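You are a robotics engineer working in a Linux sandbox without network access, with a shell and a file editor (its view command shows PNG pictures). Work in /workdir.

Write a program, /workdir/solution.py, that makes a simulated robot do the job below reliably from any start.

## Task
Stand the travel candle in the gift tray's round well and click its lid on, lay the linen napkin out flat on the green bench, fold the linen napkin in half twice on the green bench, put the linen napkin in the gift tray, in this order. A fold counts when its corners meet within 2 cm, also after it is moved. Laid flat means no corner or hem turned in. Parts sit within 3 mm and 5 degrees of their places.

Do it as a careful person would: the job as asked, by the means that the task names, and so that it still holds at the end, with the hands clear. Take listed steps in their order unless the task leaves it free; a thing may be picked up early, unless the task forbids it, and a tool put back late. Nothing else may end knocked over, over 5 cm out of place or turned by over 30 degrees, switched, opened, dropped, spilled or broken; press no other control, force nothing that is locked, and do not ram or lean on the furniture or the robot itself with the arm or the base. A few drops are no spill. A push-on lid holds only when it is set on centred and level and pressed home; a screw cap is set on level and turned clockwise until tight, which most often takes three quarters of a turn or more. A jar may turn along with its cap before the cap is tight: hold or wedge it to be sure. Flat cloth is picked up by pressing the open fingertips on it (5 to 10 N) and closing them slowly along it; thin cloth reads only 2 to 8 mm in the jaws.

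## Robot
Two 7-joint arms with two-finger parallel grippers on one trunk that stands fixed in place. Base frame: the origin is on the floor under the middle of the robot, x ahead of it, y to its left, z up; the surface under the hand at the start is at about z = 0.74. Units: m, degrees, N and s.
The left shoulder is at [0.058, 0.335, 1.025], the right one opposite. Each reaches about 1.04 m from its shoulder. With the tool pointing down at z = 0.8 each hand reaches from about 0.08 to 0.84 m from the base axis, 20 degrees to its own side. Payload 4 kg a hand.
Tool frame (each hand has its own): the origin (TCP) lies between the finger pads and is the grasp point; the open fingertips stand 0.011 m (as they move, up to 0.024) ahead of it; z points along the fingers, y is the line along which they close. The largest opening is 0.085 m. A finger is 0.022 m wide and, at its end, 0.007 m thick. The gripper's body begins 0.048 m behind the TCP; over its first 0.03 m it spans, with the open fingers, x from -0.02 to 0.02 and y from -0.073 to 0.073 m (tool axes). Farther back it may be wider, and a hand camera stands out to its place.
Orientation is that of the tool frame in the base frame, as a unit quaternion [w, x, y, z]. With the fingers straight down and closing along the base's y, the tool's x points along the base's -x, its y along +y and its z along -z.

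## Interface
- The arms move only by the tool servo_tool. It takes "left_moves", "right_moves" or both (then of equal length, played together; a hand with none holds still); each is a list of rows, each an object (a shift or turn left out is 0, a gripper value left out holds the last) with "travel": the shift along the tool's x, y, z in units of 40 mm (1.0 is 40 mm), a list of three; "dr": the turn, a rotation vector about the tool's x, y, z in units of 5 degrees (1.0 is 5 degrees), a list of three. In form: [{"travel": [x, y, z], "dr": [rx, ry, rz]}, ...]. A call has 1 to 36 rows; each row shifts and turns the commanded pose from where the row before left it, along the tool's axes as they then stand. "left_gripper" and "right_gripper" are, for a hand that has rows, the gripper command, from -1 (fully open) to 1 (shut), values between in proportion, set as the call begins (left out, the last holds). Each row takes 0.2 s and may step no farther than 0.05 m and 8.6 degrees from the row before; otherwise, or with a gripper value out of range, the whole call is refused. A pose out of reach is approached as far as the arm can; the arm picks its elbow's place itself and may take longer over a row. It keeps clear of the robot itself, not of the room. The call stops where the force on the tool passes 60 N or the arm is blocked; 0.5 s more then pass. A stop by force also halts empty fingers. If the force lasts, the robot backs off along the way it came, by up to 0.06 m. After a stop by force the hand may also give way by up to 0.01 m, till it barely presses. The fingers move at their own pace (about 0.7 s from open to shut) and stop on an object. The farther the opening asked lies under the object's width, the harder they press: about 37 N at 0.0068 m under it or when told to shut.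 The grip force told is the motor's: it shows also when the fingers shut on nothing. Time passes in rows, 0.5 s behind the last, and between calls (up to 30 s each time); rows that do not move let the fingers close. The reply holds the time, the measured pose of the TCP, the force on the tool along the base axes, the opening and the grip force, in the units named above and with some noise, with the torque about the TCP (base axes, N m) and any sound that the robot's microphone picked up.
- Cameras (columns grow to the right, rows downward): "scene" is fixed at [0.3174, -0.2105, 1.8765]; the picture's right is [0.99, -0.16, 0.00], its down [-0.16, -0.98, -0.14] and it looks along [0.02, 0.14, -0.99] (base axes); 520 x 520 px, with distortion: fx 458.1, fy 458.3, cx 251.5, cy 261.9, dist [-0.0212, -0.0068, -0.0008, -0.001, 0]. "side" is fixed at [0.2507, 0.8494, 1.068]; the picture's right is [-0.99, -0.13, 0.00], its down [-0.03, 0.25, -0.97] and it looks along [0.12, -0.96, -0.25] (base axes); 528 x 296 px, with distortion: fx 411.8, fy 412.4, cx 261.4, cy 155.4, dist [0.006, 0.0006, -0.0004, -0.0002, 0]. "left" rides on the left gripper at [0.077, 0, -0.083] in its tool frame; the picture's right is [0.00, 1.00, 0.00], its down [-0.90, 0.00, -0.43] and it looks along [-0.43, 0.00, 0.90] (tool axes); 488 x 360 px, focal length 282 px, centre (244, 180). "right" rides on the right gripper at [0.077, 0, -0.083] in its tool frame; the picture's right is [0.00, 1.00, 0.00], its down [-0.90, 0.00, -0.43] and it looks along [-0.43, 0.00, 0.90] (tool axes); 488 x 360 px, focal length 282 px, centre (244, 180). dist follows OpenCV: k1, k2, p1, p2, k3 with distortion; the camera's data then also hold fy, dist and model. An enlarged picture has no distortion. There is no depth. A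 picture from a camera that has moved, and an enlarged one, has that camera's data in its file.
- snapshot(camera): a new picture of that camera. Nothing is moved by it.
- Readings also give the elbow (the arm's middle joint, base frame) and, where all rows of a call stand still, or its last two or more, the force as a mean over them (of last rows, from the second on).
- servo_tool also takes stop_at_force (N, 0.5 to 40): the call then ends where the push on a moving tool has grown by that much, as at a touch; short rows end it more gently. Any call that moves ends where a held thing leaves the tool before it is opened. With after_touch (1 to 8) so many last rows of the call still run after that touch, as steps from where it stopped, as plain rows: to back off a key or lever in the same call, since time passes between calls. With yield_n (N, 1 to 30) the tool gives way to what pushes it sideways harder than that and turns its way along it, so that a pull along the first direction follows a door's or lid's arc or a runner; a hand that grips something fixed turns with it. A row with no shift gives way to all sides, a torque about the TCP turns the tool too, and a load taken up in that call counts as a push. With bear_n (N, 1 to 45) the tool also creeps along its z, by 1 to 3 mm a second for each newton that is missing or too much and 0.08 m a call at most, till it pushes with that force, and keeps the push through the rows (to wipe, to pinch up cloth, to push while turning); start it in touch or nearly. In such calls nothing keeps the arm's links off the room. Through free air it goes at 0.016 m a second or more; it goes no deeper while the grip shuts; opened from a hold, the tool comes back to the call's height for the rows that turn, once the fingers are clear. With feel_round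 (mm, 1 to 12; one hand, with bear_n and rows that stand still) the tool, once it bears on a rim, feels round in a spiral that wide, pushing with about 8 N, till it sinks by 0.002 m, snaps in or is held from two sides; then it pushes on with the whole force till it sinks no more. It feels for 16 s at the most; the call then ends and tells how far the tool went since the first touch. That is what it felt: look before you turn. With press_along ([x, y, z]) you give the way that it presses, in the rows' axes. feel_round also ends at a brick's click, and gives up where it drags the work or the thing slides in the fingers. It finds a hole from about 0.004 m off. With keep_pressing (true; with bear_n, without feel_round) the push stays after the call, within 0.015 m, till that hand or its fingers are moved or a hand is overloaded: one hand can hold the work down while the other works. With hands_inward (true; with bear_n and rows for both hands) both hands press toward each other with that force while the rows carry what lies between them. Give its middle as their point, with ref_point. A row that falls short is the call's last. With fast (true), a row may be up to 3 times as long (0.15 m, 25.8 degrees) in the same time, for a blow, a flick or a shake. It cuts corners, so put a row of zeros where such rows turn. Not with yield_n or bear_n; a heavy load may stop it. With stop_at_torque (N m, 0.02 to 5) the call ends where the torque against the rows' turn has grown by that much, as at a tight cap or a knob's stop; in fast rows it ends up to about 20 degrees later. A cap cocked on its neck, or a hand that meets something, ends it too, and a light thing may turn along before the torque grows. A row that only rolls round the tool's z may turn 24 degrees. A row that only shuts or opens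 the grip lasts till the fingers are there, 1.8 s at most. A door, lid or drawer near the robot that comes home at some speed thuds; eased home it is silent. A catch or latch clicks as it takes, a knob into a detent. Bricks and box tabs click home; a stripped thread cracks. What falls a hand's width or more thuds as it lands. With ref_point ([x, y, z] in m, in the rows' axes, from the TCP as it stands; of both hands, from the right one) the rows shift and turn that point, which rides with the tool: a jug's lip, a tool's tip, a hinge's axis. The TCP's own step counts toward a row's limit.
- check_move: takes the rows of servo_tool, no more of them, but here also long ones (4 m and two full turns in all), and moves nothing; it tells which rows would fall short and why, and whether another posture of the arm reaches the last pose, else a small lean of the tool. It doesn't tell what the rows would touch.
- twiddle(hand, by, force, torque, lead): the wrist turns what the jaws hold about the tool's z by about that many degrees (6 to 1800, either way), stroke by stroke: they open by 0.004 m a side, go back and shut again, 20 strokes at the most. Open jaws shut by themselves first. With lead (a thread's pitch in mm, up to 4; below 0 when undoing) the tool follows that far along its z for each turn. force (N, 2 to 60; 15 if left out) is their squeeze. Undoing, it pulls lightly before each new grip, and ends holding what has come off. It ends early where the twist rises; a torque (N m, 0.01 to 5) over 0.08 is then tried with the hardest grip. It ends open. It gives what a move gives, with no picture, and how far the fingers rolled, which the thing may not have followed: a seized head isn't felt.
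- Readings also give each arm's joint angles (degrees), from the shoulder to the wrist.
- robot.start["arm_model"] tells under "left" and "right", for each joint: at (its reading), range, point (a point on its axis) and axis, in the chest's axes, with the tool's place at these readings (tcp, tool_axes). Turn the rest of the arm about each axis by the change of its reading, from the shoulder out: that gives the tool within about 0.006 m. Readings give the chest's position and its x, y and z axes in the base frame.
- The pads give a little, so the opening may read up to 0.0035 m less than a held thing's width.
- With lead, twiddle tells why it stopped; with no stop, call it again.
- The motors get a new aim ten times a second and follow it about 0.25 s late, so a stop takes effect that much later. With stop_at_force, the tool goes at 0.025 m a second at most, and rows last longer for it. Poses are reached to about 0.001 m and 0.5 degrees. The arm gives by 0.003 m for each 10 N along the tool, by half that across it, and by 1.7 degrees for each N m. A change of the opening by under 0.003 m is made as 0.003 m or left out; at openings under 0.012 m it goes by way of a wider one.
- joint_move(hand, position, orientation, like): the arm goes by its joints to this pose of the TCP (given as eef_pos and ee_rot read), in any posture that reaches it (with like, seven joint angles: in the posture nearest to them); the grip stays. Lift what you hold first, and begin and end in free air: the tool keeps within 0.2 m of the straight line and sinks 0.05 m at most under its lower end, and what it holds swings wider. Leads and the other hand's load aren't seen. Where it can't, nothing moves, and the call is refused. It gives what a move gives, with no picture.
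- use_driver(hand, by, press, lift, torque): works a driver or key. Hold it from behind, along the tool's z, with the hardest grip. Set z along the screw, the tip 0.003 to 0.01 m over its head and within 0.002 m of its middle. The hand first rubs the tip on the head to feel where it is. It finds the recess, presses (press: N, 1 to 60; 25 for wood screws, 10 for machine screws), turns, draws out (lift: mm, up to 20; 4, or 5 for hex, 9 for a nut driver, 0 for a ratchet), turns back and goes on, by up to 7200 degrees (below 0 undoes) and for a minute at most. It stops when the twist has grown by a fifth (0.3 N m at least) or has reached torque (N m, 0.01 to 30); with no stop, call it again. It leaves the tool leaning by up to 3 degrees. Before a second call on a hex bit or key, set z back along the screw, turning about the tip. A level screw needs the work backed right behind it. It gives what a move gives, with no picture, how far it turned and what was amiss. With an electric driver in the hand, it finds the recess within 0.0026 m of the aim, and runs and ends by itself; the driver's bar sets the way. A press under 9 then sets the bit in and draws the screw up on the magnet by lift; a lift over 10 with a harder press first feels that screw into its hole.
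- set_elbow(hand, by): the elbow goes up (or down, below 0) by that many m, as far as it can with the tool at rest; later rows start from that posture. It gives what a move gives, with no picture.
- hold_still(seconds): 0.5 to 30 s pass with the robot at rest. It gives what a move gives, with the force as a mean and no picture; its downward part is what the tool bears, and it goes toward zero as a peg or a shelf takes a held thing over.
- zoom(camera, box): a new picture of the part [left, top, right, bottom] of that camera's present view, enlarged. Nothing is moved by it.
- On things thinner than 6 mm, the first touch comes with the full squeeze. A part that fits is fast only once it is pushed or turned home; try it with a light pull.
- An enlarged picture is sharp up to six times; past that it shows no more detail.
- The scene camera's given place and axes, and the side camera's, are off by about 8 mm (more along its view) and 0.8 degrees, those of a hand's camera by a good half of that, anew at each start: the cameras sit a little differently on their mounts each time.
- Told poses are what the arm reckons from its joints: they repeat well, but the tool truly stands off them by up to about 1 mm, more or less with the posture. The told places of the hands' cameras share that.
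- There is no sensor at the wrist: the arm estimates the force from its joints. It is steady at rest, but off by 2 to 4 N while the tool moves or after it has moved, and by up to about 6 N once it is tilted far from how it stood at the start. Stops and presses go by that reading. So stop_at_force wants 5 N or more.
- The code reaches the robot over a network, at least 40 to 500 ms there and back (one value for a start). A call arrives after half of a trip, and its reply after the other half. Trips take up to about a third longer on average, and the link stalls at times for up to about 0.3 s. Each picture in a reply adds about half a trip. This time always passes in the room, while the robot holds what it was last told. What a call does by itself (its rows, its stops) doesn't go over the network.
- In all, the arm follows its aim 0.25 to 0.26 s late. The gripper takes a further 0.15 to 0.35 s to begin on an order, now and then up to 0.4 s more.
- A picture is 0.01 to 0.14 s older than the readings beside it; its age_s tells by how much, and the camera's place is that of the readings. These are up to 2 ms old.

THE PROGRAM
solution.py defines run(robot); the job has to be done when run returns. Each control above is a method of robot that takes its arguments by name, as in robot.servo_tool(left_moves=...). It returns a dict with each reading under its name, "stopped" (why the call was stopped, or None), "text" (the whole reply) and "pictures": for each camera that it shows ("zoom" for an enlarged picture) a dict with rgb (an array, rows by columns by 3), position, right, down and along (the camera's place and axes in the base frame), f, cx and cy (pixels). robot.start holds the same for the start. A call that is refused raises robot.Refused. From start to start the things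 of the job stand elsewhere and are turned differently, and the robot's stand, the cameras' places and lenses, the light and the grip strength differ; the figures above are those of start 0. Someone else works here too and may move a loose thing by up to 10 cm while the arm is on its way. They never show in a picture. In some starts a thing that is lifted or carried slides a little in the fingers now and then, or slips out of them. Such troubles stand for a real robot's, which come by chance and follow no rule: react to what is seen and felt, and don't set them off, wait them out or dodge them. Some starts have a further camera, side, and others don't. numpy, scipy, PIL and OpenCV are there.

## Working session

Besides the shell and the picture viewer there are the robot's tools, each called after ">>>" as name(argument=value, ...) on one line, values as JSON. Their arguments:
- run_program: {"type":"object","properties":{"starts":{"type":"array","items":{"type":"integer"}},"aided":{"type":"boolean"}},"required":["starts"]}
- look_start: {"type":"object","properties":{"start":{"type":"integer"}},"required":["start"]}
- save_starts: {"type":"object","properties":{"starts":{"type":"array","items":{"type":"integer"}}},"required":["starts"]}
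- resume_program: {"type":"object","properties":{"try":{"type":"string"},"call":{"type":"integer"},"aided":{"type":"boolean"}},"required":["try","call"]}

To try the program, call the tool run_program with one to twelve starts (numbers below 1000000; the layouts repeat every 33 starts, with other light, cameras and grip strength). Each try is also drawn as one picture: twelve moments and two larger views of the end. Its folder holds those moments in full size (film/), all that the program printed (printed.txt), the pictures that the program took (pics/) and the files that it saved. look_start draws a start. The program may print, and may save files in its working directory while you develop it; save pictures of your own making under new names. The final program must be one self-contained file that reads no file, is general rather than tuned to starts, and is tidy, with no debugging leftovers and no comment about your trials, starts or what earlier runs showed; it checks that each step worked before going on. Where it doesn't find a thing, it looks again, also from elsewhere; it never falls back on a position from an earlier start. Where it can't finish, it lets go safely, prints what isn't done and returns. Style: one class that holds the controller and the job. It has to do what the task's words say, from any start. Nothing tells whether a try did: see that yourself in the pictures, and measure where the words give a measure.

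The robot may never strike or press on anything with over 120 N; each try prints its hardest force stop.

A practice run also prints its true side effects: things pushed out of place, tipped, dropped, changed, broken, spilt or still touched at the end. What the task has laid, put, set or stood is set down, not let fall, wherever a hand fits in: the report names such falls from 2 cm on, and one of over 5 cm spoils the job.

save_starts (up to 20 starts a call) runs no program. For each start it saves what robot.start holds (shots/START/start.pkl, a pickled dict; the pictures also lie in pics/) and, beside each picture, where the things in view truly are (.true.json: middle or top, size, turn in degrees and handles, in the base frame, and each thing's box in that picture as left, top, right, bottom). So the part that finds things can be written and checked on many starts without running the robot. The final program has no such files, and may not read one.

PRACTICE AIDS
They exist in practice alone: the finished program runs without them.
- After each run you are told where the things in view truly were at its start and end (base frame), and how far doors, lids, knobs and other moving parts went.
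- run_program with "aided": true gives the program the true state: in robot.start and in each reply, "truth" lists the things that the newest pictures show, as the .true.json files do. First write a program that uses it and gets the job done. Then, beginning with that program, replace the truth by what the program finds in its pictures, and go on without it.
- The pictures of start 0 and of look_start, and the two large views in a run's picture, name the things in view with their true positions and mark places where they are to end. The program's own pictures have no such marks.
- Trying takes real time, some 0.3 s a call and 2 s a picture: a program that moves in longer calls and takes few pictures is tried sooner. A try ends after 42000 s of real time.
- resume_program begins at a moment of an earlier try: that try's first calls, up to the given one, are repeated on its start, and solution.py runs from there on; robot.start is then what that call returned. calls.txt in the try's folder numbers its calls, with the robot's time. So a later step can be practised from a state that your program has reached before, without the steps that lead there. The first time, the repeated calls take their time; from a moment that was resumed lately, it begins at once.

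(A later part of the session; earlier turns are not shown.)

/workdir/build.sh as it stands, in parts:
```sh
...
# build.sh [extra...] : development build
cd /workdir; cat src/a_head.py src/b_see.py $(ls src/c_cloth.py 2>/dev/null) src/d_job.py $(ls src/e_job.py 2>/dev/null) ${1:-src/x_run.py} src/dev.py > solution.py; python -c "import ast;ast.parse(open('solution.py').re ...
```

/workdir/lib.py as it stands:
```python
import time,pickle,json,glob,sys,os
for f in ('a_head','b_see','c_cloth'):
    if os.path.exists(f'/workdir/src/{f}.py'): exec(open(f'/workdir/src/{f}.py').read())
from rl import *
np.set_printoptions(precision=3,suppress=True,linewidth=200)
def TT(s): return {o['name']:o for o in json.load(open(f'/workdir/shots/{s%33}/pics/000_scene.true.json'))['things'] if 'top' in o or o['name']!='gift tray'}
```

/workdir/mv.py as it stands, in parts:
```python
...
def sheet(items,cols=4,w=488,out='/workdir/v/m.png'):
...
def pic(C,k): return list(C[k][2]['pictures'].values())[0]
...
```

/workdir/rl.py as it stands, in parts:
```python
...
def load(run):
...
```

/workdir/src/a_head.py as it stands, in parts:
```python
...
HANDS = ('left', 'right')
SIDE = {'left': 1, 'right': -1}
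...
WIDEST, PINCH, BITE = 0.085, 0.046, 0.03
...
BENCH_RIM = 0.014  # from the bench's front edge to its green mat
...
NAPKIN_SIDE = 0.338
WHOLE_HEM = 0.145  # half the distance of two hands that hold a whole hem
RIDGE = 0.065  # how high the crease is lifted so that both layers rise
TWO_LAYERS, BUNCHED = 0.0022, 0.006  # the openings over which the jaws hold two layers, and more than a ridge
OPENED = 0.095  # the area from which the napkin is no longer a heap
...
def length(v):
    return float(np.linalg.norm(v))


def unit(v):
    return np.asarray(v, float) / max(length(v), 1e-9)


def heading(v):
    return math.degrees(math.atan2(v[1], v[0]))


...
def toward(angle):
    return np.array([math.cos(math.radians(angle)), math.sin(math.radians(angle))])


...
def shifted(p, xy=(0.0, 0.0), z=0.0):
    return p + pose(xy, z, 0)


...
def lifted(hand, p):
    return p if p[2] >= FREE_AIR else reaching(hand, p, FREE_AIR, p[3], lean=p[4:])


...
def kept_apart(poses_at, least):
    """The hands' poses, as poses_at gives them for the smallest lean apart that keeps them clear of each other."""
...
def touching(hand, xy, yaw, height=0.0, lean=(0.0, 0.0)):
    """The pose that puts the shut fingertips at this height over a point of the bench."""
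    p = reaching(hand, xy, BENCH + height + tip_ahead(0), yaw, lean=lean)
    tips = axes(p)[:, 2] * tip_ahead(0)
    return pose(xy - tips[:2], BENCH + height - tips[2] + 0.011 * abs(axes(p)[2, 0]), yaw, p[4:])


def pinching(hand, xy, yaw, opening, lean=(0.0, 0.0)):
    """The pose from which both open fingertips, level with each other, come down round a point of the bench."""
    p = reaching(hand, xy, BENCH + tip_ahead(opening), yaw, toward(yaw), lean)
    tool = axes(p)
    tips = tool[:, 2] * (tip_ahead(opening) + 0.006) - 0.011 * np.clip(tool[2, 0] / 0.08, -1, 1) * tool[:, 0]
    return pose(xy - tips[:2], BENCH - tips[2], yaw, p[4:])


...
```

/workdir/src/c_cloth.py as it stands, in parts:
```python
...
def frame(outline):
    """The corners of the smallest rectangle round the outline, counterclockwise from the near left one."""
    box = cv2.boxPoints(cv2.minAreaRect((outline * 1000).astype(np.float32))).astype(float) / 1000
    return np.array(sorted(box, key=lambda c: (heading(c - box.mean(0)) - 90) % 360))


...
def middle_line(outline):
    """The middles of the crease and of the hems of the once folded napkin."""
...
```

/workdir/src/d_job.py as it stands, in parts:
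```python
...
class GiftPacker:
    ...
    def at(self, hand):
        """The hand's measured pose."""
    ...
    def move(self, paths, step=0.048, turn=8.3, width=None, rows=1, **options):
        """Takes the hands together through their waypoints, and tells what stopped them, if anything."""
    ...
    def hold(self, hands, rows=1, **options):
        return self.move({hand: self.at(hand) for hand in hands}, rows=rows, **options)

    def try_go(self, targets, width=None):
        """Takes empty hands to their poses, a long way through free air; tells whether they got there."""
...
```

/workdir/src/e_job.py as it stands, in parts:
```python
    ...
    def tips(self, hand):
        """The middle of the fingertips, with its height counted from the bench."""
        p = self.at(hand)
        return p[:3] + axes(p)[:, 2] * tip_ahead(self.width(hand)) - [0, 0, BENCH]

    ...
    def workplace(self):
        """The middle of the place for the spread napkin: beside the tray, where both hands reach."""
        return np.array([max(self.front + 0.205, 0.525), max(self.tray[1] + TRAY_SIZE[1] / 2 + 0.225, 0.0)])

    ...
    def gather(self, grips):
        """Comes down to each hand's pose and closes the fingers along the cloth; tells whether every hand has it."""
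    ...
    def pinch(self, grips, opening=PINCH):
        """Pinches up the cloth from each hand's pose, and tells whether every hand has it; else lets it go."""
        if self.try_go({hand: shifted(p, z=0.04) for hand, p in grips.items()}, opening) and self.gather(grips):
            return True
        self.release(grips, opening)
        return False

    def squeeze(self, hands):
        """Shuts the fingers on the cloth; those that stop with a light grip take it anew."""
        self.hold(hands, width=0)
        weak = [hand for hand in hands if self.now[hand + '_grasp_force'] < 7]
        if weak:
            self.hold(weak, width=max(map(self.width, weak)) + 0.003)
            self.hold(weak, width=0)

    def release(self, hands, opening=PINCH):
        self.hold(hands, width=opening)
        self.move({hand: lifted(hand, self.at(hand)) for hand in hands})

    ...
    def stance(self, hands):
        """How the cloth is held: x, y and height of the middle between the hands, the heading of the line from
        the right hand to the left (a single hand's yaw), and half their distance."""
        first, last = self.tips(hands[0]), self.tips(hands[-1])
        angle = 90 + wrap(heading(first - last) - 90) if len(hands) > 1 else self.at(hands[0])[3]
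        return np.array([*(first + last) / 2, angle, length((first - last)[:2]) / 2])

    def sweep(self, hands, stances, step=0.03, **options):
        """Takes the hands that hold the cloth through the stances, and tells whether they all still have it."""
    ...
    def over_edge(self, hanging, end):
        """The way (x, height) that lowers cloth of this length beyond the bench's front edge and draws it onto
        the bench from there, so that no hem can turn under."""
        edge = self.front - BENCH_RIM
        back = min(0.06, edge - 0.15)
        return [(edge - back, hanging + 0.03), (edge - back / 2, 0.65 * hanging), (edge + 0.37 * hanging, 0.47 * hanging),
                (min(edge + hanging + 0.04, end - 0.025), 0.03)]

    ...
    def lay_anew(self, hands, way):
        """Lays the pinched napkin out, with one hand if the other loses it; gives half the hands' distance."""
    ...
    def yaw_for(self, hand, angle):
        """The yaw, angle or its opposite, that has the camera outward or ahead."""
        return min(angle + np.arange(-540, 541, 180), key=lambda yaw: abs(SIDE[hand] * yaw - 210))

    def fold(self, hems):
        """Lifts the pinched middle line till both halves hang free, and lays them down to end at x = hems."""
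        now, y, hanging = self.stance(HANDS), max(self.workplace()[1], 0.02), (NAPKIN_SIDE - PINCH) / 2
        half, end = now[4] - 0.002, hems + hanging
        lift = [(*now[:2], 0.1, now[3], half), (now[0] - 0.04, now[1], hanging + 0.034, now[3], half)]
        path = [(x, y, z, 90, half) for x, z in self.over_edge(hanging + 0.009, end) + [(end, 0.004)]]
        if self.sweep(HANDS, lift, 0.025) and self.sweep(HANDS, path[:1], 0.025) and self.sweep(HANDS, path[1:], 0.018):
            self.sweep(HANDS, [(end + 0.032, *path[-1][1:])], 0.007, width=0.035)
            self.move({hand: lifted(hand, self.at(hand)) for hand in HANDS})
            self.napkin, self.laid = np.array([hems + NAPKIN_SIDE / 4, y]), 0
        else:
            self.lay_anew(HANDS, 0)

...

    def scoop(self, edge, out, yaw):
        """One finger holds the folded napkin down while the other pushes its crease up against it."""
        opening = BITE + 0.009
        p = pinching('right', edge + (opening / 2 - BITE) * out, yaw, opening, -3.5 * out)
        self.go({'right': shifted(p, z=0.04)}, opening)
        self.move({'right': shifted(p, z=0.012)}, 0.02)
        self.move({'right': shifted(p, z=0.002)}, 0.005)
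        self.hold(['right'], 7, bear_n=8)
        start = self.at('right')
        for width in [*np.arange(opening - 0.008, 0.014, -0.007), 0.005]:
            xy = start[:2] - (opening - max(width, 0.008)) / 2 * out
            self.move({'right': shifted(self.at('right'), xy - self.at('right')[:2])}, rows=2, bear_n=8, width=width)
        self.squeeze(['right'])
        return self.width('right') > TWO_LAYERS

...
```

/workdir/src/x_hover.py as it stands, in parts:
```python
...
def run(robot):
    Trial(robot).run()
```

```bash
cd /workdir; for s in 930 956; do f=$(ls -d runs/024_*$s); echo == $f; n=$(grep -n 'BEFORE RELEASE' $f/log.txt | cut -d: -f1); sed -n "$((n-14)),$((n+14))p" $f/log.txt | cut -c1-330; done
```

```text
== runs/024_start930
#565 servo_tool {'right_moves': 1, 'right_gripper': 0.059} real 32 t=1398.3 | r [0.4205, 0.0205, 0.7704] F[-2.1, 1.3, 0.7] w0.0405 g0.0
#566 servo_tool {'right_moves': 1, 'right_gripper': 0.482} real 13 t=1400.9 | r [0.4205, 0.0196, 0.7704] F[-2.3, 0.7, 1.2] w0.0219 g0.1
#567 servo_tool {'right_moves': 1, 'right_gripper': 0.812} real 7 t=1402.2 | r [0.4205, 0.0197, 0.7706] F[-2.2, 0.6, 1.7] w0.0081 g0.5
#568 servo_tool {'right_moves': 1, 'right_gripper': 1.0} real 9 t=1403.5 | r [0.4205, 0.0197, 0.7708] F[-2.3, 0.7, 1.6] w0.0032 g25.7
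    W 3.2/26
#569 servo_tool {'left_moves': 4, 'right_moves': 4} real 10 t=1405.0 | l [0.5623, 0.0168, 0.817] F[-7.5, -1.6, 0.8] w0.0024 g35.7 | r [0.4278, 0.0197, 0.8188] F[5.9, -0.7, -0.6] w0.0032 g26.3
#570 snapshot {'camera': 'right'} real 2 nap [[0.42, 0.139, 0.741], [0.41, -0.094, 0.741], [0.405, -0.091, 0.741], [0.423, 0.13, 0.753]] open 0.34 top 0.827
    RESULT A k0 W 2.4 3.2 | before 161 169 167 172 | tent 155 163 156 160 | after 110 119 114 111 | x -12 -16 -20 -26
    W lifted 2.4 3.2
#571 snapshot {'camera': 'right'} real 3 nap [[0.42, 0.139, 0.741], [0.41, -0.094, 0.741], [0.405, -0.091, 0.741], [0.423, 0.13, 0.753]] open 0.34 top 0.827
#572 servo_tool {'left_moves': 6, 'right_moves': 6} real 13 t=1407.6 | l [0.5196, 0.0167, 0.9465] F[-2.8, -0.4, -1.3] w0.0024 g35.8 | r [0.387, 0.02, 0.9458] F[3.3, 1.9, 1.2] w0.0032 g25.9
#573 servo_tool {'left_moves': 15, 'right_moves': 15} real 26 t=1411.3 | l [0.2408, 0.0835, 0.9504] F[-2.1, -2.4, -2.2] w0.0024 g35.6 | r [0.24, -0.0433, 0.95] F[-0.3, -0.3, 0.8] w0.0032 g25.9
#574 servo_tool {'left_moves': 20, 'right_moves': 20} real 35 t=1416.1 | l [0.5062, 0.0851, 0.7739] F[-2.0, -1.2, 4.3] w0.0032 g35.9 | r [0.505, -0.044, 0.7718] F[-1.5, -0.1, 5.2] w0.0032 g25.4
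#575 snapshot {'camera': 'right'} real 3 nap [[0.384, -0.082, 0.745], [0.382, -0.077, 0.744], [0.407, -0.083, 0.741], [0.391, -0.076, 0.753]] open 0.23 top 0.779
    BEFORE RELEASE
#576 servo_tool {'left_moves': 5, 'right_moves': 5, 'left_gripper': 0.176, 'right_gripper': 0.176} real 12 t=1418.1 | l [0.5357, 0.0842, 0.7673] F[-1.7, -1.3, -0.3] w0.0351 g0.1 | r [0.5347, -0.0447, 0.768] F[-1.2, 0.5, 1.6] w0.0351 g0.5
#577 servo_tool {'left_moves': 3, 'right_moves': 3} real 4 t=1420.2 | l [0.5354, 0.0842, 0.8895] F[-2.1, -1.7, -2.4] w0.0351 g0.0 | r [0.5348, -0.0444, 0.89] F[0.4, -1.2, 2.3] w0.0351 g0.1
    MINUTES 53.2353
#578 joint_move {'hand': 'left', 'position': [0.443, 0.15, 1.06], 'orientation': [0.0, 0.737, 0.676, 0.0], 'like': [5.694, 35.0, -30.0, 85.0, 20.0, 65.0, -110.694]} real 3 t=1423.7 | l [0.4422, 0.1501, 1.0594] F[-0.3, 0.1, -1.6] w0.0351 g0.0
#579 joint_move {'hand': 'right', 'position': [0.443, -0.11, 1.06], 'orientation': [0.0, 0.737, -0.676, 0.0], 'like': [10.335, 35.0, -30.0, 85.0, 20.0, 65.0, -115.335]} real 8 t=1433.4 | r [0.4426, -0.1103, 1.0595] F[0.2, -0.1, 1.9] w0.0351 g0.0
#580 servo_tool {'left_moves': 1, 'right_moves': 1, 'left_gripper': -1.0, 'right_gripper': -1.0} real 2 t=1435.6 | l [0.4429, 0.1504, 1.0603] F[-1.0, -0.5, -1.5] w0.0848 g0.0 | r [0.4426, -0.1097, 1.0606] F[-0.8, 0.5, 2.0] w0.0853 g0.0
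#581 snapshot {'camera': 'left'} real 1 nap [[0.384, -0.075, 0.745], [0.383, -0.071, 0.744], [0.408, -0.08, 0.741], [0.39, -0.069, 0.752]] open 0.26 top 0.756
#582 snapshot {'camera': 'right'} real 1 nap [[0.384, -0.075, 0.745], [0.383, -0.071, 0.744], [0.408, -0.08, 0.741], [0.39, -0.069, 0.752]] open 0.26 top 0.756
    SEE
    STATE [173, 175] h11 a0.028 0.26 top16 [4, 25, 11, 27, 11, 24]
#583 joint_move {'hand': 'left', 'position': [0.36, 0.42, 1.0], 'orientation': [0.0, 0.985, 0.174, 0.0], 'like': [-35.72, 35.0, -30.0, 85.0, 20.0, 65.0, -4.28]} real 5 t=1443.0 | l [0.3601, 0.42, 1.0] F[-1.5, 0.6, -0.3] w0.0848 g0.0
#584 joint_move {'hand': 'right', 'position': [0.503, -0.385, 1.0], 'orientation': [0.0, 0.996, 0.0, 0.087], 'like': [-26.377, 35.0, -30.0, 85.0, 20.0, 65.0, 6.377]} real 5 t=1449.8 | r [0.5026, -0.3851, 1.0003] F[-2.9, 0.2, 0.6] w0.0853 g0.0
#585 snapshot {'camera': 'right'} real 1 nap [[0.384, -0.075, 0.745], [0.383, -0.071, 0.744], [0.408, -0.08, 0.741], [0.39, -0.069, 0.752]] open 0.26 top 0.756
#586 joint_move {'hand': 'right', 'position': [0.539, 0.021, 0.89], 'orientation': [-0.021, 0.673, 0.739, -0.023], 'like': [16.485, 35.0, -30.0, 85.0, 20.0, 65.0, 58.812]} real 3 t=1454.2 | r [0.5393, 0.0214, 0.8895] F[-1.4, 0.1, 2.6] w0.0853 g0.1
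== runs/024_start956
#569 servo_tool {'right_moves': 1, 'right_gripper': 0.059} real 26 t=1240.5 | r [0.421, 0.0213, 0.7757] F[-1.0, 1.9, 0.8] w0.04 g0.0
#570 servo_tool {'right_moves': 1, 'right_gripper': 0.482} real 27 t=1246.1 | r [0.4205, 0.0209, 0.7755] F[-1.9, 1.7, 0.8] w0.0208 g0.0
#571 servo_tool {'right_moves': 1, 'right_gripper': 0.812} real 10 t=1247.7 | r [0.4205, 0.0209, 0.7756] F[-2.0, 1.7, 1.0] w0.0064 g0.4
#572 servo_tool {'right_moves': 1, 'right_gripper': 1.0} real 7 t=1248.8 | r [0.4205, 0.021, 0.7758] F[-1.9, 1.7, 1.2] w0.0032 g22.8
    W 3.2/23
#573 servo_tool {'left_moves': 4, 'right_moves': 4} real 10 t=1250.2 | l [0.5591, 0.017, 0.8185] F[-10.6, 1.0, 3.7] w0.0028 g22.8 | r [0.4301, 0.02, 0.8189] F[9.7, 2.3, -3.5] w0.0032 g22.8
#574 snapshot {'camera': 'right'} real 1 nap [[0.415, 0.122, 0.741], [0.414, -0.081, 0.741], [0.409, -0.08, 0.741], [0.414, 0.12, 0.741]] open 0.29 top 0.831
    RESULT C k0 W 2.8 3.2 | before 168 170 166 170 | tent 152 153 143 147 | after 100 102 101 100 | x -24 -23 -19 -24
    W lifted 2.8 3.2
#575 snapshot {'camera': 'right'} real 1 nap [[0.415, 0.122, 0.741], [0.414, -0.081, 0.741], [0.409, -0.08, 0.741], [0.414, 0.12, 0.741]] open 0.29 top 0.831
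#576 servo_tool {'left_moves': 6, 'right_moves': 6} real 15 t=1252.2 | l [0.5168, 0.0174, 0.9457] F[-6.9, -1.2, 1.4] w0.0028 g22.9 | r [0.3899, 0.0208, 0.9452] F[6.5, 0.8, -3.5] w0.0032 g22.5
#577 servo_tool {'left_moves': 16, 'right_moves': 16} real 29 t=1256.0 | l [0.1966, 0.0818, 0.9454] F[1.4, -1.2, 0.6] w0.0028 g22.6 | r [0.1898, -0.0414, 0.9489] F[-0.6, 3.3, -1.0] w0.0032 g23.3
#578 servo_tool {'left_moves': 20, 'right_moves': 20} real 35 t=1260.6 | l [0.4544, 0.0819, 0.7698] F[-1.6, -1.2, 4.6] w0.0032 g23.1 | r [0.455, -0.0397, 0.7737] F[-3.5, 2.0, 5.5] w0.0032 g23.0
#579 snapshot {'camera': 'right'} real 1 nap [[0.356, -0.091, 0.742], [0.36, -0.092, 0.741], [0.377, -0.096, 0.741], [0.353, -0.085, 0.743]] open 0.21 top 0.787
    BEFORE RELEASE
#580 servo_tool {'left_moves': 5, 'right_moves': 5, 'left_gripper': 0.176, 'right_gripper': 0.176} real 11 t=1262.3 | l [0.4857, 0.0823, 0.7696] F[0.7, -1.9, -0.8] w0.0352 g0.1 | r [0.4858, -0.0428, 0.7675] F[-2.2, 2.2, 1.8] w0.0356 g0.0
#581 servo_tool {'left_moves': 3, 'right_moves': 3} real 4 t=1263.4 | l [0.4853, 0.0818, 0.8908] F[-1.5, -0.9, -0.2] w0.0352 g0.0 | r [0.4855, -0.0422, 0.8901] F[-1.3, 2.6, -0.7] w0.0352 g0.1
    MINUTES 63.0204
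#582 joint_move {'hand': 'left', 'position': [0.393, 0.15, 1.06], 'orientation': [0.0, 0.737, 0.676, 0.0], 'like': [8.945, 35.0, -30.0, 85.0, 20.0, 65.0, -113.945]} real 3 t=1267.2 | l [0.3927, 0.15, 1.0595] F[-0.2, -2.5, 1.4] w0.0352 g0.0
#583 joint_move {'hand': 'right', 'position': [0.393, -0.11, 1.06], 'orientation': [0.0, 0.737, -0.676, 0.0], 'like': [13.927, 35.0, -30.0, 85.0, 20.0, 65.0, -118.927]} real 7 t=1277.2 | r [0.393, -0.1098, 1.0596] F[0.2, 2.1, -0.4] w0.0352 g0.1
#584 servo_tool {'left_moves': 1, 'right_moves': 1, 'left_gripper': -1.0, 'right_gripper': -1.0} real 1 t=1278.6 | l [0.3924, 0.1497, 1.0606] F[-0.6, -1.2, 0.4] w0.0852 g0.0 | r [0.3921, -0.1103, 1.0604] F[0.9, 1.7, 0.0] w0.0852 g0.1
#585 snapshot {'camera': 'left'} real 0 nap [[0.36, -0.092, 0.743], [0.366, -0.093, 0.741], [0.384, -0.097, 0.741], [0.357, -0.089, 0.746]] open 0.26 top 0.758
#586 snapshot {'camera': 'right'} real 0 nap [[0.36, -0.092, 0.743], [0.366, -0.093, 0.741], [0.384, -0.097, 0.741], [0.357, -0.089, 0.746]] open 0.26 top 0.758
    SEE
    STATE [175, 176] h11 a0.028 0.26 top18 [6, 25, 5, 18, 11, 29]
#587 joint_move {'hand': 'left', 'position': [0.36, 0.42, 1.0], 'orientation': [0.0, 0.985, 0.174, 0.0], 'like': [-35.72, 35.0, -30.0, 85.0, 20.0, 65.0, -4.28]} real 4 t=1285.6 | l [0.3607, 0.4198, 1.0] F[-0.3, -0.5, 0.7] w0.0852 g0.1
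#588 joint_move {'hand': 'right', 'position': [0.453, -0.436, 1.0], 'orientation': [0.0, 0.996, 0.0, 0.087], 'like': [-34.306, 35.0, -30.0, 85.0, 20.0, 65.0, 14.306]} real 6 t=1293.1 | r [0.4525, -0.4356, 1.0001] F[0.0, 3.2, 0.9] w0.0852 g0.0
#589 snapshot {'camera': 'right'} real 1 nap [[0.36, -0.092, 0.743], [0.366, -0.093, 0.741], [0.384, -0.097, 0.741], [0.357, -0.089, 0.746]] open 0.26 top 0.758
#590 joint_move {'hand': 'right', 'position': [0.494, 0.022, 0.89], 'orientation': [-0.019, 0.618, 0.786, -0.024], 'like': [19.335, 35.0, -30.0, 85.0, 20.0, 65.0, 64.293]} real 3 t=1297.8 | r [0.4942, 0.0232, 0.8892] F[-1.4, 1.0, -0.1] w0.0848 g0.1
```

```bash
cd /workdir; grep -h "TRAY\|STATE" runs/024_start956/log.txt | tail -3;  grep -h "TRAY\|STATE" runs/024_start930/log.txt | tail -3; cat > p1.py <<'E'
import sys
from cv import *
items=[]
for a in sys.argv[3:]:
    run,*ks=a.split(':'); C=load(run)
    for k in ks:
        k=int(k); im=pic(C,k)['rgb']; im=np.clip(im*(240/np.percentile(im,99.5)),0,255).astype(np.uint8)
        items.append((f"{run.split('start')[1]}#{k}",im))
sheet(items,int(sys.argv[1]),int(sys.argv[2]))
E
python p1.py 3 650 024_start930:575:581:582 024_start956:579:585:586
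```

```text
    STATE [172, 342] h7 a0.056 0.52 top8 [4, 4]
    STATE [175, 176] h11 a0.028 0.26 top18 [6, 25, 5, 18, 11, 29]
    TRAY [170, 172] h5 a0.028 0.26 top20 [6, 10, 3, 5, 9, 13] True 0.0 1333.5
    STATE [172, 341] h7 a0.057 0.5 top13 [14, 5]
    STATE [173, 175] h11 a0.028 0.26 top16 [4, 25, 11, 27, 11, 24]
    TRAY [168, 172] h5 a0.028 0.27 top23 [5, 11, 10, 15, 10, 14] True 0.0 1495.2
```

View /workdir/v/m.png

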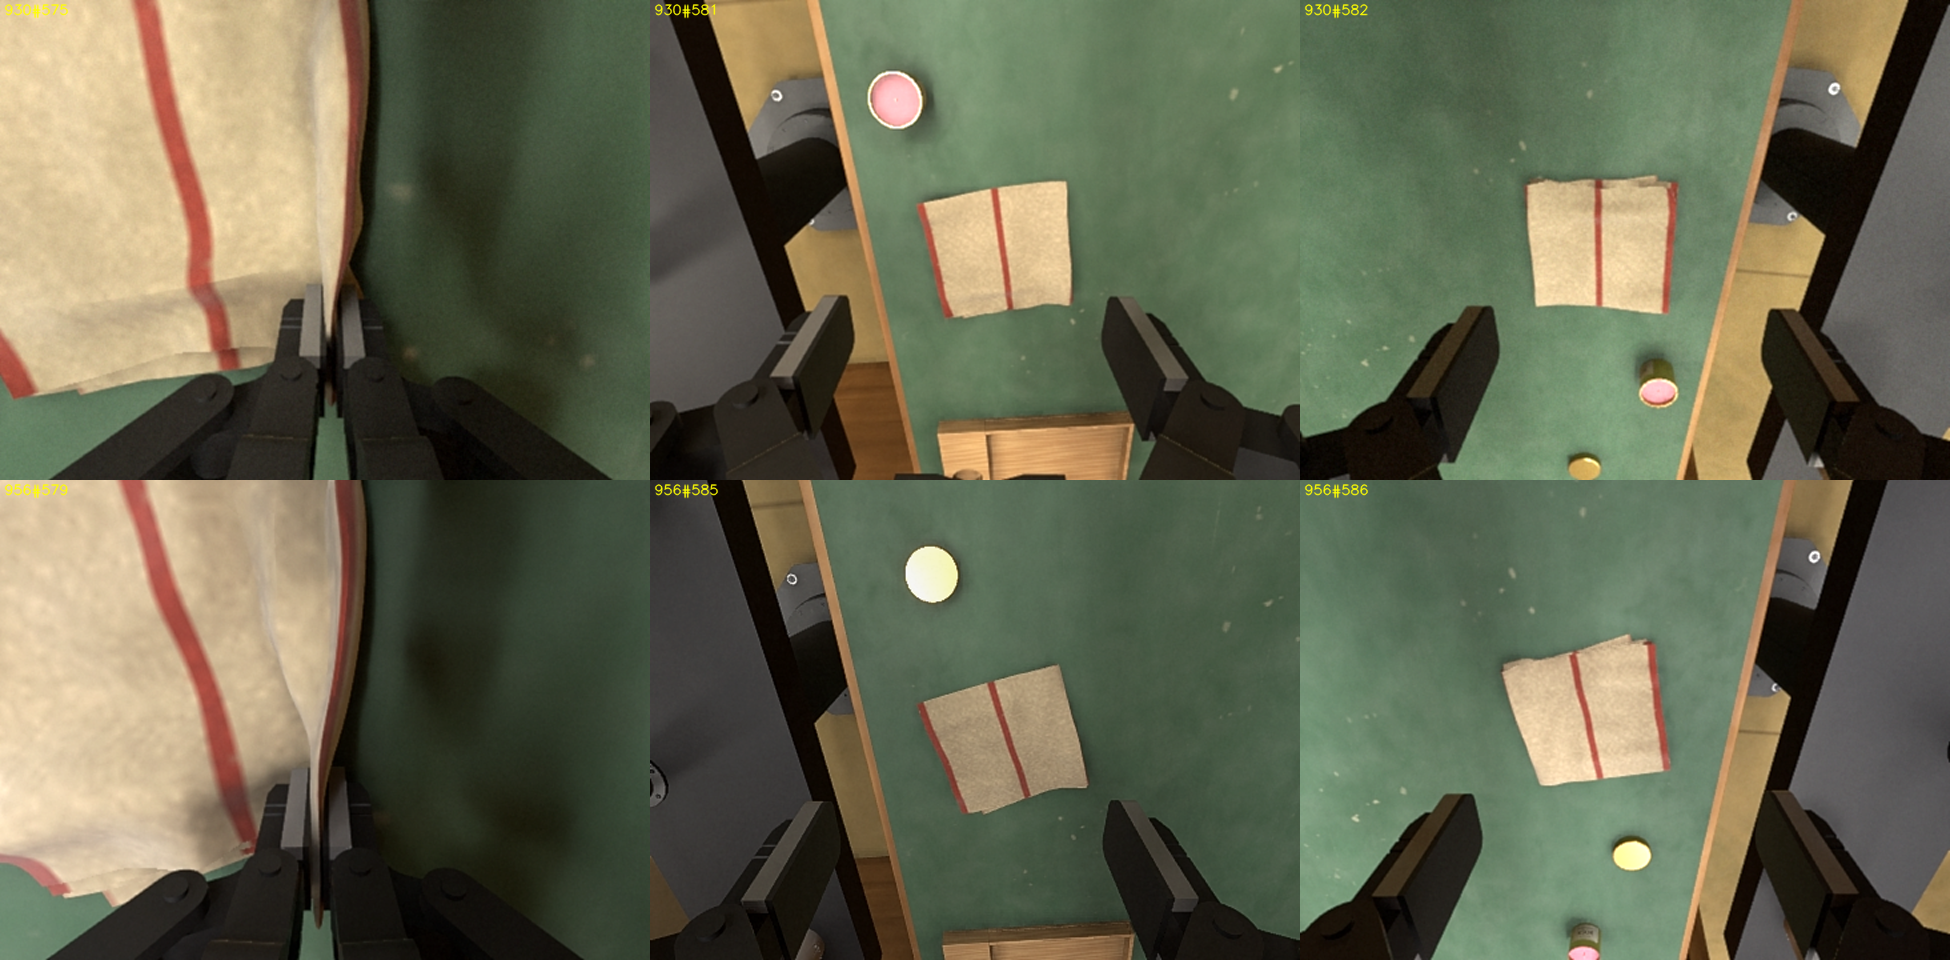

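```bash
cd /workdir; cp src/e_job.py old/e_job_024.py; cp src/a_head.py old/a_head_024.py; cp src/x_log.py old/x_log_024.py
python - <<'E'
import re
s=open('src/e_job.py').read()
a=s.index('    def fold(self, hems):'); b=s.index('    def scoop(self')
new='''    def fold(self, way):
        """Lifts the pinched middle line till both halves hang free, and lays them down along the way (x, height)."""
        now, y = self.stance(HANDS), max(self.workplace()[1], 0.02)
        half, (end, height) = now[4] - 0.002, way[-1]
        lift = [(*now[:2], 0.1, now[3], half), (now[0] - 0.04, now[1], HANGING + 0.034, now[3], half)]
        path = [(x, y, z, 90, half) for x, z in way]
        if self.sweep(HANDS, lift, 0.025) and self.sweep(HANDS, path[:1], 0.025) and self.sweep(HANDS, path[1:], 0.018):
            self.sweep(HANDS, [(end + 0.03 + height / 2, *path[-1][1:])], 0.007, width=0.035)
            self.move({hand: lifted(hand, self.at(hand)) for hand in HANDS})
            self.napkin, self.laid = np.array([end - HANGING + NAPKIN_SIDE / 4, y]), 0
        else:
            self.lay_anew(HANDS, 0)

    def fold_once(self, outline):
        """Takes the middles of the left and the right hem, and folds."""
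        box = frame(outline)
        ends = [box[[0, 3]].mean(0), box[[1, 2]].mean(0)]
        across, last = heading(ends[0] - ends[1]), max(self.front + 0.03, 0.42) + HANGING
        if self.pinch({hand: pinching(hand, end - SIDE[hand] * 0.012 * toward(across), self.yaw_for(hand, across), PINCH)
                       for hand, end in zip(HANDS, ends)}):
            self.fold(self.over_edge(HANGING + 0.009, last) + [(last, 0.004)])

    def take_ridge(self, crease, hem):
        """The left hand pinches the crease and lifts it, which raises a ridge in both layers, and the right hand
        shuts round that ridge at the hems; tells whether the left one got hold."""
        out, span, yaw = unit(crease - hem), length(crease - hem) - 0.013, heading(crease - hem) - 180
        left = pinching('left', crease - 0.013 * out, yaw + 360, PINCH, -12 * out)
        raised = shifted(left, (math.sqrt(span ** 2 - RIDGE * (RIDGE + PINCH)) - span) * out, RIDGE)
        right = kept_apart(lambda lean: {'left': shifted(raised, -0.004 * out),
                                         'right': touching('right', hem + 0.014 * out, yaw, 0.009, lean * out)}, 19)['right']
        if not (self.try_go({'left': shifted(left, z=0.04), 'right': shifted(right, -0.012 * out, 0.035)}, PINCH)
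                and self.gather({'left': left})):
            return False
        self.move({'left': raised}, 0.015)
        self.hold(['right'], width=0.066)
        self.move({'right': right}, 0.012)
        for width in (0.04, 0.022, 0.008):
            self.hold(['right'], width=width)
        self.squeeze(['right'])
        self.move({'left': shifted(left, z=0.05), 'right': touching('right', self.tips('right')[:2], yaw, 0.052, 12 * out)}, 0.015)
        return True

    def fold_again(self, outline):
        """Takes the middle line of both layers, and folds; a flat slope at the end keeps the lowest layer taut."""
        edge = self.front - BENCH_RIM
        beyond = max(edge - 0.06, 0.15)
        if not self.take_ridge(*middle_line(outline)):
            self.release(HANDS)
        elif TWO_LAYERS < self.width('right') < BUNCHED:
            self.fold([(beyond, HANGING + 0.039), (beyond + 0.008, 0.085), (edge + 0.04, 0.06), (edge + 0.13, 0.035),
                       (edge + 0.195, 0.016)])
        else:
            self.lay_anew(HANDS, 0)

'''
open('src/e_job.py','w').write(s[:a]+new+s[b:])
s=open('src/a_head.py').read()
s=s.replace("RIDGE = 0.065  #","HANGING = (NAPKIN_SIDE - PINCH) / 2  # how far the halves hang from the pinched middle line\nRIDGE = 0.085  #")
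s=s.replace("TWO_LAYERS, BUNCHED = 0.0022,","TWO_LAYERS, BUNCHED = 0.0022,")
open('src/a_head.py','w').write(s)
E
grep -h "RESULT [AC]" runs/024_*/log.txt | cut -c1-130; cat h2.py; cat h4.py | head -40
```

```text
    RESULT A k0 W 2.4 3.2 | before 161 169 167 172 | tent 155 163 156 160 | after 110 119 114 111 | x -12 -16 -20 -26
    RESULT C k0 W 3.3 3.3 | before 169 167 171 165 | tent 146 145 156 150 | after  98 100 106  99 | x -28 -23 -17 -15
    RESULT A k2 W 3.3 3.0 | before 167 163 166 149 | tent 169 166 150 139 | after 120 124 122  92 | x -25 -23   6 -25
    RESULT C k3 W 3.3 3.3 | before 151 159 162 130 | tent 143 149 130 108 | after 115 129  58  29 | x  -0   4 -21 -39
    RESULT A k2 W 2.4 10.4 | before 165 161 173 157 | tent 162 156 165 156 | after 134 136 148 114 | x   1   4  12 -30
    RESULT C k3 W 2.4 3.2 | before 167 158 174 153 | tent 153 143 148 134 | after 112 109  95  70 | x  -1   2 -17 -40
    RESULT A k0 W 2.1 3.2 | before 167 169 167 168 | tent 154 155 158 158 | after 114 119 117 115 | x -14 -11  10   8
    RESULT C k1 W 2.8 3.2 | before 160 163 163 162 | tent 143 146 162 161 | after 104 110 119 113 | x  -5  -3 -11 -11
    RESULT A k2 W 2.3 3.2 | before 149 169 163 163 | tent 140 149 138 138 | after  87 113  95  80 | x -30  -1  -8 -41
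    RESULT A k1 W 2.0 2.0 | before 151 165 170 159 | tent 152 163 159 150 | after 112 144 143  95 | x  -4   8   6 -37
    RESULT C k0 W 2.6 3.3 | before 170 169 167 162 | tent 143 143 151 147 | after 100 102 102  97 | x -28 -24   4   4
    RESULT A k0 W 3.2 2.8 | before 167 171 167 170 | tent 158 162 157 160 | after 117 131 124 117 | x -12  -8  -4 -15
    RESULT C k1 W 3.2 3.2 | before 161 164 166 163 | tent 137 141 137 139 | after  75  79  78  75 | x -27 -30 -20 -29
    RESULT A k2 W 2.8 3.6 | before 162 164 164 164 | tent 147 152 161 160 | after 115 119 120 118 | x   8   2 -11 -11
    RESULT C k0 W 2.8 3.2 | before 168 170 166 170 | tent 152 153 143 147 | after 100 102 101 100 | x -24 -23 -19 -24
import sys; sys.path.insert(0,'/workdir')
from cv import *
from st import groups
from fake import G,Fake,load
J=G['GiftPacker']
def outl(run,i): return pickle.load(open(f'ds/{run}.pkl','rb'))[i]['napkin']
def rect(c,a,b,t=0):
    pts=grid_around(c,.3,.0015,0); d=pts[...,:2]-c; o=trace((abs(d@toward(t))<a/2)&(abs(d@toward(t+90))<b/2),pts); return {'outline':o,'red':np.zeros(len(o),bool),'whole':True}
FRONT=float(sys.argv[1]); TY=float(sys.argv[2]); X=max(FRONT+.205,.525); Y=max(TY+.336,0); V=int(sys.argv[3])
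def cal(s): s.front=FRONT; s.well=np.array([FRONT+.08,TY]); s.tray=s.well+[.111,0]; s.tray_axis=np.array([-1.,0])
J.stand_candle=cal
for n in ('locate_tray','close_candle'): setattr(J,n,lambda s:None)
J.see_napkin=lambda s:seq.pop(0); J.look=lambda s,h:True
G['project']=lambda v,p:np.ones((4,2))*50; Fake.zoom=lambda s,**k:s.r
G['find_newcomer']=lambda *a:rect((FRONT+.224,TY),.17,.17)['outline']
o=Fake.servo_tool
def st_(s,**k):
    r=o(s,**k)
    for h in HANDS: r[h+'_width']=max(r[h+'_width'],0.004); r[h+'_grasp_force']=20*(r[h+'_width']<0.005)
    ps={h:job_at(r,h) for h in HANDS}
    if V: print({a.replace('_moves','').replace('_gripper','G'):(len(b) if 'moves' in a else round(b,2)) for a,b in k.items()},*[np.round(ps[h],3) for h in HANDS if h+'_moves' in k],'gap %.3f'%gap(*[arm_balls(h,ps[h]) for h in HANDS]))
    r['time_s']+=float(sys.argv[4]); return r
Fake.thing=lambda s,n:None
Fake.servo_tool=st_
def job_at(r,h):
    j=J.__new__(J); j.now=r; return j.at(h)
st=load('008_start2')[0][2]
F=lambda:[rect((X,Y),.336,.336),rect((FRONT+.122,max(Y,.02)),.172,.338,3),rect((FRONT+.122,max(Y,.02)),.17,.17,3)]
seq=F()+F() if V else [outl('008_start28',0),outl('012_start27',2),outl('013_start5',7),outl('013_start5',7),outl('013_start5',7)]+F()[:2]+[rect((FRONT+.122,max(Y,.02)),.17,.19,3)]+F()+F()
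try: G['_run'](Fake(st))
except IndexError: print('end')
import sys; sys.path.insert(0,'/workdir')
from cv import *
from fake import G,Fake,load
J=G['GiftPacker']; T=G['Trial']
def rect(c,a,b,t=0):
    pts=grid_around(c,.3,.0015,0); d=pts[...,:2]-c; o=trace((abs(d@toward(t))<a/2)&(abs(d@toward(t+90))<b/2),pts); return {'outline':o,'red':np.zeros(len(o),bool),'whole':True}
FRONT=float(sys.argv[1]); TY=float(sys.argv[2]); X=max(FRONT+.205,.525); Y=max(TY+.336,0); V=int(sys.argv[3])
def cal(s): s.front=FRONT; s.well=np.array([FRONT+.08,TY]); s.tray=s.well+[.111,0]; s.tray_axis=np.array([-1.,0])
T.stand_candle=cal
J.see_napkin=lambda s:seq.pop(0) if seq else (rect((FRONT+.13,max(Y,.02)),.17,.17,3) if s.second else rect((max(FRONT+.03,.39)+.084,max(Y,.02)),.172,.338,3)); J.look=lambda s,h:True
T.corners=lambda s:np.array([[.4,.17,.74],[.4,.171,.74],[.7,-.17,.74],[.7,-.171,.74]])
G['project']=lambda v,p:np.ones((4,2))*50; Fake.zoom=lambda s,**k:(print('zoom',k),s.r)[1]
G['find_newcomer']=lambda *a:rect((FRONT+.224,TY),.17,.17)['outline']
o=Fake.servo_tool
def st_(s,**k):
    r=o(s,**k)
    for h in HANDS: r[h+'_width']=max(r[h+'_width'],0.004); r[h+'_grasp_force']=20*(r[h+'_width']<0.005)
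    ps={h:job_at(r,h) for h in HANDS}
    if V: print({a.replace('_moves','').replace('_gripper','G'):(len(b) if 'moves' in a else round(b,2)) for a,b in k.items()},*[np.round(ps[h],3) for h in HANDS if h+'_moves' in k],'gap %.3f'%gap(*[arm_balls(h,ps[h]) for h in HANDS]))
    r['time_s']+=float(sys.argv[4]); return r
Fake.thing=lambda s,n:None
Fake.servo_tool=st_
def job_at(r,h):
    j=J.__new__(J); j.now=r; return j.at(h)
st=load('008_start2')[0][2]
st['pictures']={c:dict(p,rgb=cv2.imdecode(p['rgb'],1)) if p['rgb'].ndim<3 else p for c,p in st['pictures'].items()}
seq=[rect((X,Y),.336,.336)]
G['_run'](Fake(st))
```

```bash
cd /workdir; f=runs/024_start954/log.txt; n=$(grep -n 'BEFORE RELEASE' $f | cut -d: -f1); sed -n "$((n-34)),$((n+10))p" $f | cut -c1-260; python p1.py 3 650 024_start954:$(sed -n "$((n-34)),$((n+10))p" $f | grep snapshot | sed 's/ .*//;s/#//' | tail -6 | paste -sd:)
```

```text
#555 servo_tool {'left_moves': 1, 'right_moves': 1, 'left_gripper': -1.0, 'right_gripper': -1.0} real 2 t=1347.0 | l [0.5046, 0.1499, 1.0605] F[0.3, 0.5, 1.5] w0.0848 g0.1 | r [0.5045, -0.1097, 1.0612] F[0.6, -1.1, 0.1] w0.0851 g0.0
#556 snapshot {'camera': 'left'} real 1 nap [[0.422, -0.15, 0.741], [0.423, 0.187, 0.741], [0.42, 0.187, 0.742], [0.421, -0.145, 0.741]] open 0.52 top 0.747
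#557 snapshot {'camera': 'right'} real 1 nap [[0.422, -0.15, 0.741], [0.423, 0.187, 0.741], [0.42, 0.187, 0.742], [0.421, -0.145, 0.741]] open 0.52 top 0.747
    SEE
    STATE [173, 339] h8 a0.056 0.52 top7 [5, 3]
    FOLD2 C 0.085 0.009 0.066 0.014
#558 joint_move {'hand': 'left', 'position': [0.565, 0.019, 0.89], 'orientation': [0.001, 0.995, 0.005, -0.105], 'like': [11.941, 35.0, -30.0, 85.0, 20.0, 65.0, -32.538]} real 4 t=1353.2 | l [0.5647, 0.0186, 0.8895] F[-0.5, 0.6, 1.7] w0.0848 g0.0
#559 joint_move {'hand': 'right', 'position': [0.408, 0.017, 0.89], 'orientation': [-0.001, 0.986, 0.005, 0.165], 'like': [25.23, 35.0, -30.0, 85.0, 20.0, 65.0, -44.634]} real 3 t=1356.4 | r [0.4074, 0.0174, 0.8902] F[0.6, -0.3, 1.2] w0.0851 g0.2
#560 servo_tool {'left_moves': 2, 'right_moves': 2, 'left_gripper': -0.082, 'right_gripper': -0.082} real 1 t=1358.1 | l [0.5654, 0.0193, 0.8087] F[-0.3, 0.5, 2.3] w0.0459 g0.1 | r [0.4073, 0.0172, 0.8106] F[0.1, -1.0, 0.3] w0.0465 g0.0
#561 servo_tool {'left_moves': 2} real 1 t=1359.2 | l [0.5647, 0.0185, 0.7751] F[-0.8, -1.1, 1.5] w0.0459 g0.1
#562 servo_tool {'left_moves': 2} real 2 t=1360.5 | l [0.5642, 0.0189, 0.769] F[-1.3, -0.8, 2.0] w0.0459 g0.0
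#563 servo_tool {'left_moves': 6, 'bear_n': 8} real 6 t=1362.5 | l [0.5633, 0.0189, 0.7636] F[-1.6, 0.5, 8.5] w0.0465 g0.5
#564 servo_tool {'left_moves': 2, 'bear_n': 8, 'left_gripper': 0.882} real 15 t=1365.2 | l [0.5638, 0.0175, 0.7661] F[-1.2, -0.3, 9.5] w0.0059 g5.3
#565 servo_tool {'left_moves': 1, 'left_gripper': 1.0} real 9 t=1366.4 | l [0.5643, 0.0178, 0.7665] F[-0.8, -1.2, 10.1] w0.0026 g33.8
    W 2.6/34
#566 servo_tool {'left_moves': 7} real 17 t=1368.5 | l [0.5228, 0.0197, 0.8492] F[-1.0, -0.2, 1.2] w0.0026 g34.2
#567 servo_tool {'right_moves': 1, 'right_gripper': -0.553} real 13 t=1370.1 | r [0.4074, 0.0172, 0.8107] F[0.1, -1.3, 0.6] w0.0663 g0.0
#568 snapshot {'camera': 'right'} real 3 nap [[0.477, -0.133, 0.741], [0.438, 0.161, 0.741], [0.435, 0.161, 0.742], [0.476, -0.129, 0.742]] open 0.37 top 0.842
#569 zoom {'camera': 'side', 'box': [185, 124, 335, 224]} real 4 nap [[0.477, -0.133, 0.741], [0.438, 0.161, 0.741], [0.435, 0.161, 0.742], [0.476, -0.129, 0.742]] open 0.37 top 0.842
#570 servo_tool {'right_moves': 4} real 13 t=1372.4 | r [0.4203, 0.0175, 0.7758] F[1.1, -1.5, 0.7] w0.0663 g0.1
#571 servo_tool {'right_moves': 1, 'right_gripper': 0.059} real 46 t=1378.2 | r [0.42, 0.0175, 0.776] F[0.7, -1.6, 0.8] w0.0389 g0.1
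#572 servo_tool {'right_moves': 1, 'right_gripper': 0.482} real 46 t=1383.9 | r [0.42, 0.0175, 0.776] F[0.9, -1.7, 0.7] w0.0205 g0.1
#573 servo_tool {'right_moves': 1, 'right_gripper': 0.812} real 14 t=1385.5 | r [0.4201, 0.0175, 0.7761] F[1.0, -1.6, 0.8] w0.0063 g0.5
#574 servo_tool {'right_moves': 1, 'right_gripper': 1.0} real 11 t=1386.8 | r [0.4202, 0.0175, 0.7761] F[1.2, -1.7, 0.8] w0.0026 g33.6
    W 2.6/34
#575 servo_tool {'left_moves': 4, 'right_moves': 4} real 12 t=1388.4 | l [0.5587, 0.0173, 0.8186] F[-14.6, -0.4, 3.8] w0.0026 g34.0 | r [0.43, 0.0161, 0.8186] F[13.1, -1.5, -3.3] w0.0033 g34.1
#576 snapshot {'camera': 'right'} real 3 nap [[0.44, -0.086, 0.741], [0.41, 0.118, 0.741], [0.406, 0.116, 0.745], [0.44, -0.081, 0.742]] open 0.28 top 0.834
    RESULT C k0 W 2.6 3.3 | before 170 169 167 162 | tent 143 143 151 147 | after 100 102 102  97 | x -28 -24   4   4
    W lifted 2.6 3.3
#577 snapshot {'camera': 'right'} real 4 nap [[0.44, -0.086, 0.741], [0.41, 0.118, 0.741], [0.406, 0.116, 0.745], [0.44, -0.081, 0.742]] open 0.28 top 0.834
#578 servo_tool {'left_moves': 6, 'right_moves': 6} real 20 t=1391.1 | l [0.516, 0.0181, 0.9452] F[-7.8, 0.0, 3.0] w0.0026 g33.3 | r [0.3892, 0.016, 0.9449] F[8.9, -1.0, -2.7] w0.0033 g33.9
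#579 servo_tool {'left_moves': 14, 'right_moves': 14} real 28 t=1394.6 | l [0.2865, 0.0809, 0.9486] F[-1.1, -0.8, 2.9] w0.0026 g34.4 | r [0.2807, -0.0393, 0.953] F[0.7, 1.3, -0.4] w0.0026 g33.7
#580 servo_tool {'left_moves': 20, 'right_moves': 20} real 41 t=1399.4 | l [0.553, 0.0815, 0.7708] F[-2.3, -1.0, 4.1] w0.0026 g33.8 | r [0.5524, -0.0412, 0.7728] F[-2.4, 0.0, 8.0] w0.0026 g34.2
#581 snapshot {'camera': 'right'} real 3 nap [[0.443, -0.056, 0.741], [0.451, -0.09, 0.741], [0.454, -0.093, 0.741], [0.464, -0.057, 0.741]] open 0.23 top 0.788
    BEFORE RELEASE
#582 servo_tool {'left_moves': 5, 'right_moves': 5, 'left_gripper': 0.176, 'right_gripper': 0.176} real 11 t=1401.5 | l [0.5844, 0.082, 0.7697] F[-1.5, -1.0, -0.1] w0.0347 g0.0 | r [0.5829, -0.0417, 0.7674] F[-1.0, 0.0, 1.8] w0.0353 g0.1
#583 servo_tool {'left_moves': 3, 'right_moves': 3} real 5 t=1403.6 | l [0.5843, 0.0819, 0.8884] F[-0.5, -0.5, 0.9] w0.0347 g0.0 | r [0.5829, -0.0421, 0.8885] F[-0.8, 0.3, 0.2] w0.0347 g0.0
    MINUTES 58.6038
#584 joint_move {'hand': 'left', 'position': [0.491, 0.15, 1.06], 'orientation': [0.0, 0.737, 0.676, 0.0], 'like': [3.159, 35.0, -30.0, 85.0, 20.0, 65.0, -108.159]} real 2 t=1406.2 | l [0.4908, 0.1503, 1.0598] F[-0.5, -0.5, 1.7] w0.0347 g0.2
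#585 joint_move {'hand': 'right', 'position': [0.491, -0.11, 1.06], 'orientation': [0.0, 0.737, -0.676, 0.0], 'like': [7.485, 35.0, -30.0, 85.0, 20.0, 65.0, -112.485]} real 6 t=1415.7 | r [0.4905, -0.1102, 1.0596] F[0.2, -0.1, 0.5] w0.0347 g0.0
#586 servo_tool {'left_moves': 1, 'right_moves': 1, 'left_gripper': -1.0, 'right_gripper': -1.0} real 2 t=1418.1 | l [0.4898, 0.1502, 1.0612] F[-2.3, -0.4, 0.3] w0.0851 g0.1 | r [0.4907, -0.1094, 1.0606] F[0.9, 0.4, 0.2] w0.0851 g0.1
#587 snapshot {'camera': 'left'} real 1 nap [[0.463, -0.058, 0.741], [0.465, -0.092, 0.741], [0.466, -0.093, 0.742], [0.482, -0.059, 0.741]] open 0.27 top 0.77
#588 snapshot {'camera': 'right'} real 1 nap [[0.463, -0.058, 0.741], [0.465, -0.092, 0.741], [0.466, -0.093, 0.742], [0.482, -0.059, 0.741]] open 0.27 top 0.77
    SEE
    STATE [168, 201] h32 a0.030 0.27 top30 [34, 35, 19, 2, 37, 38]
```

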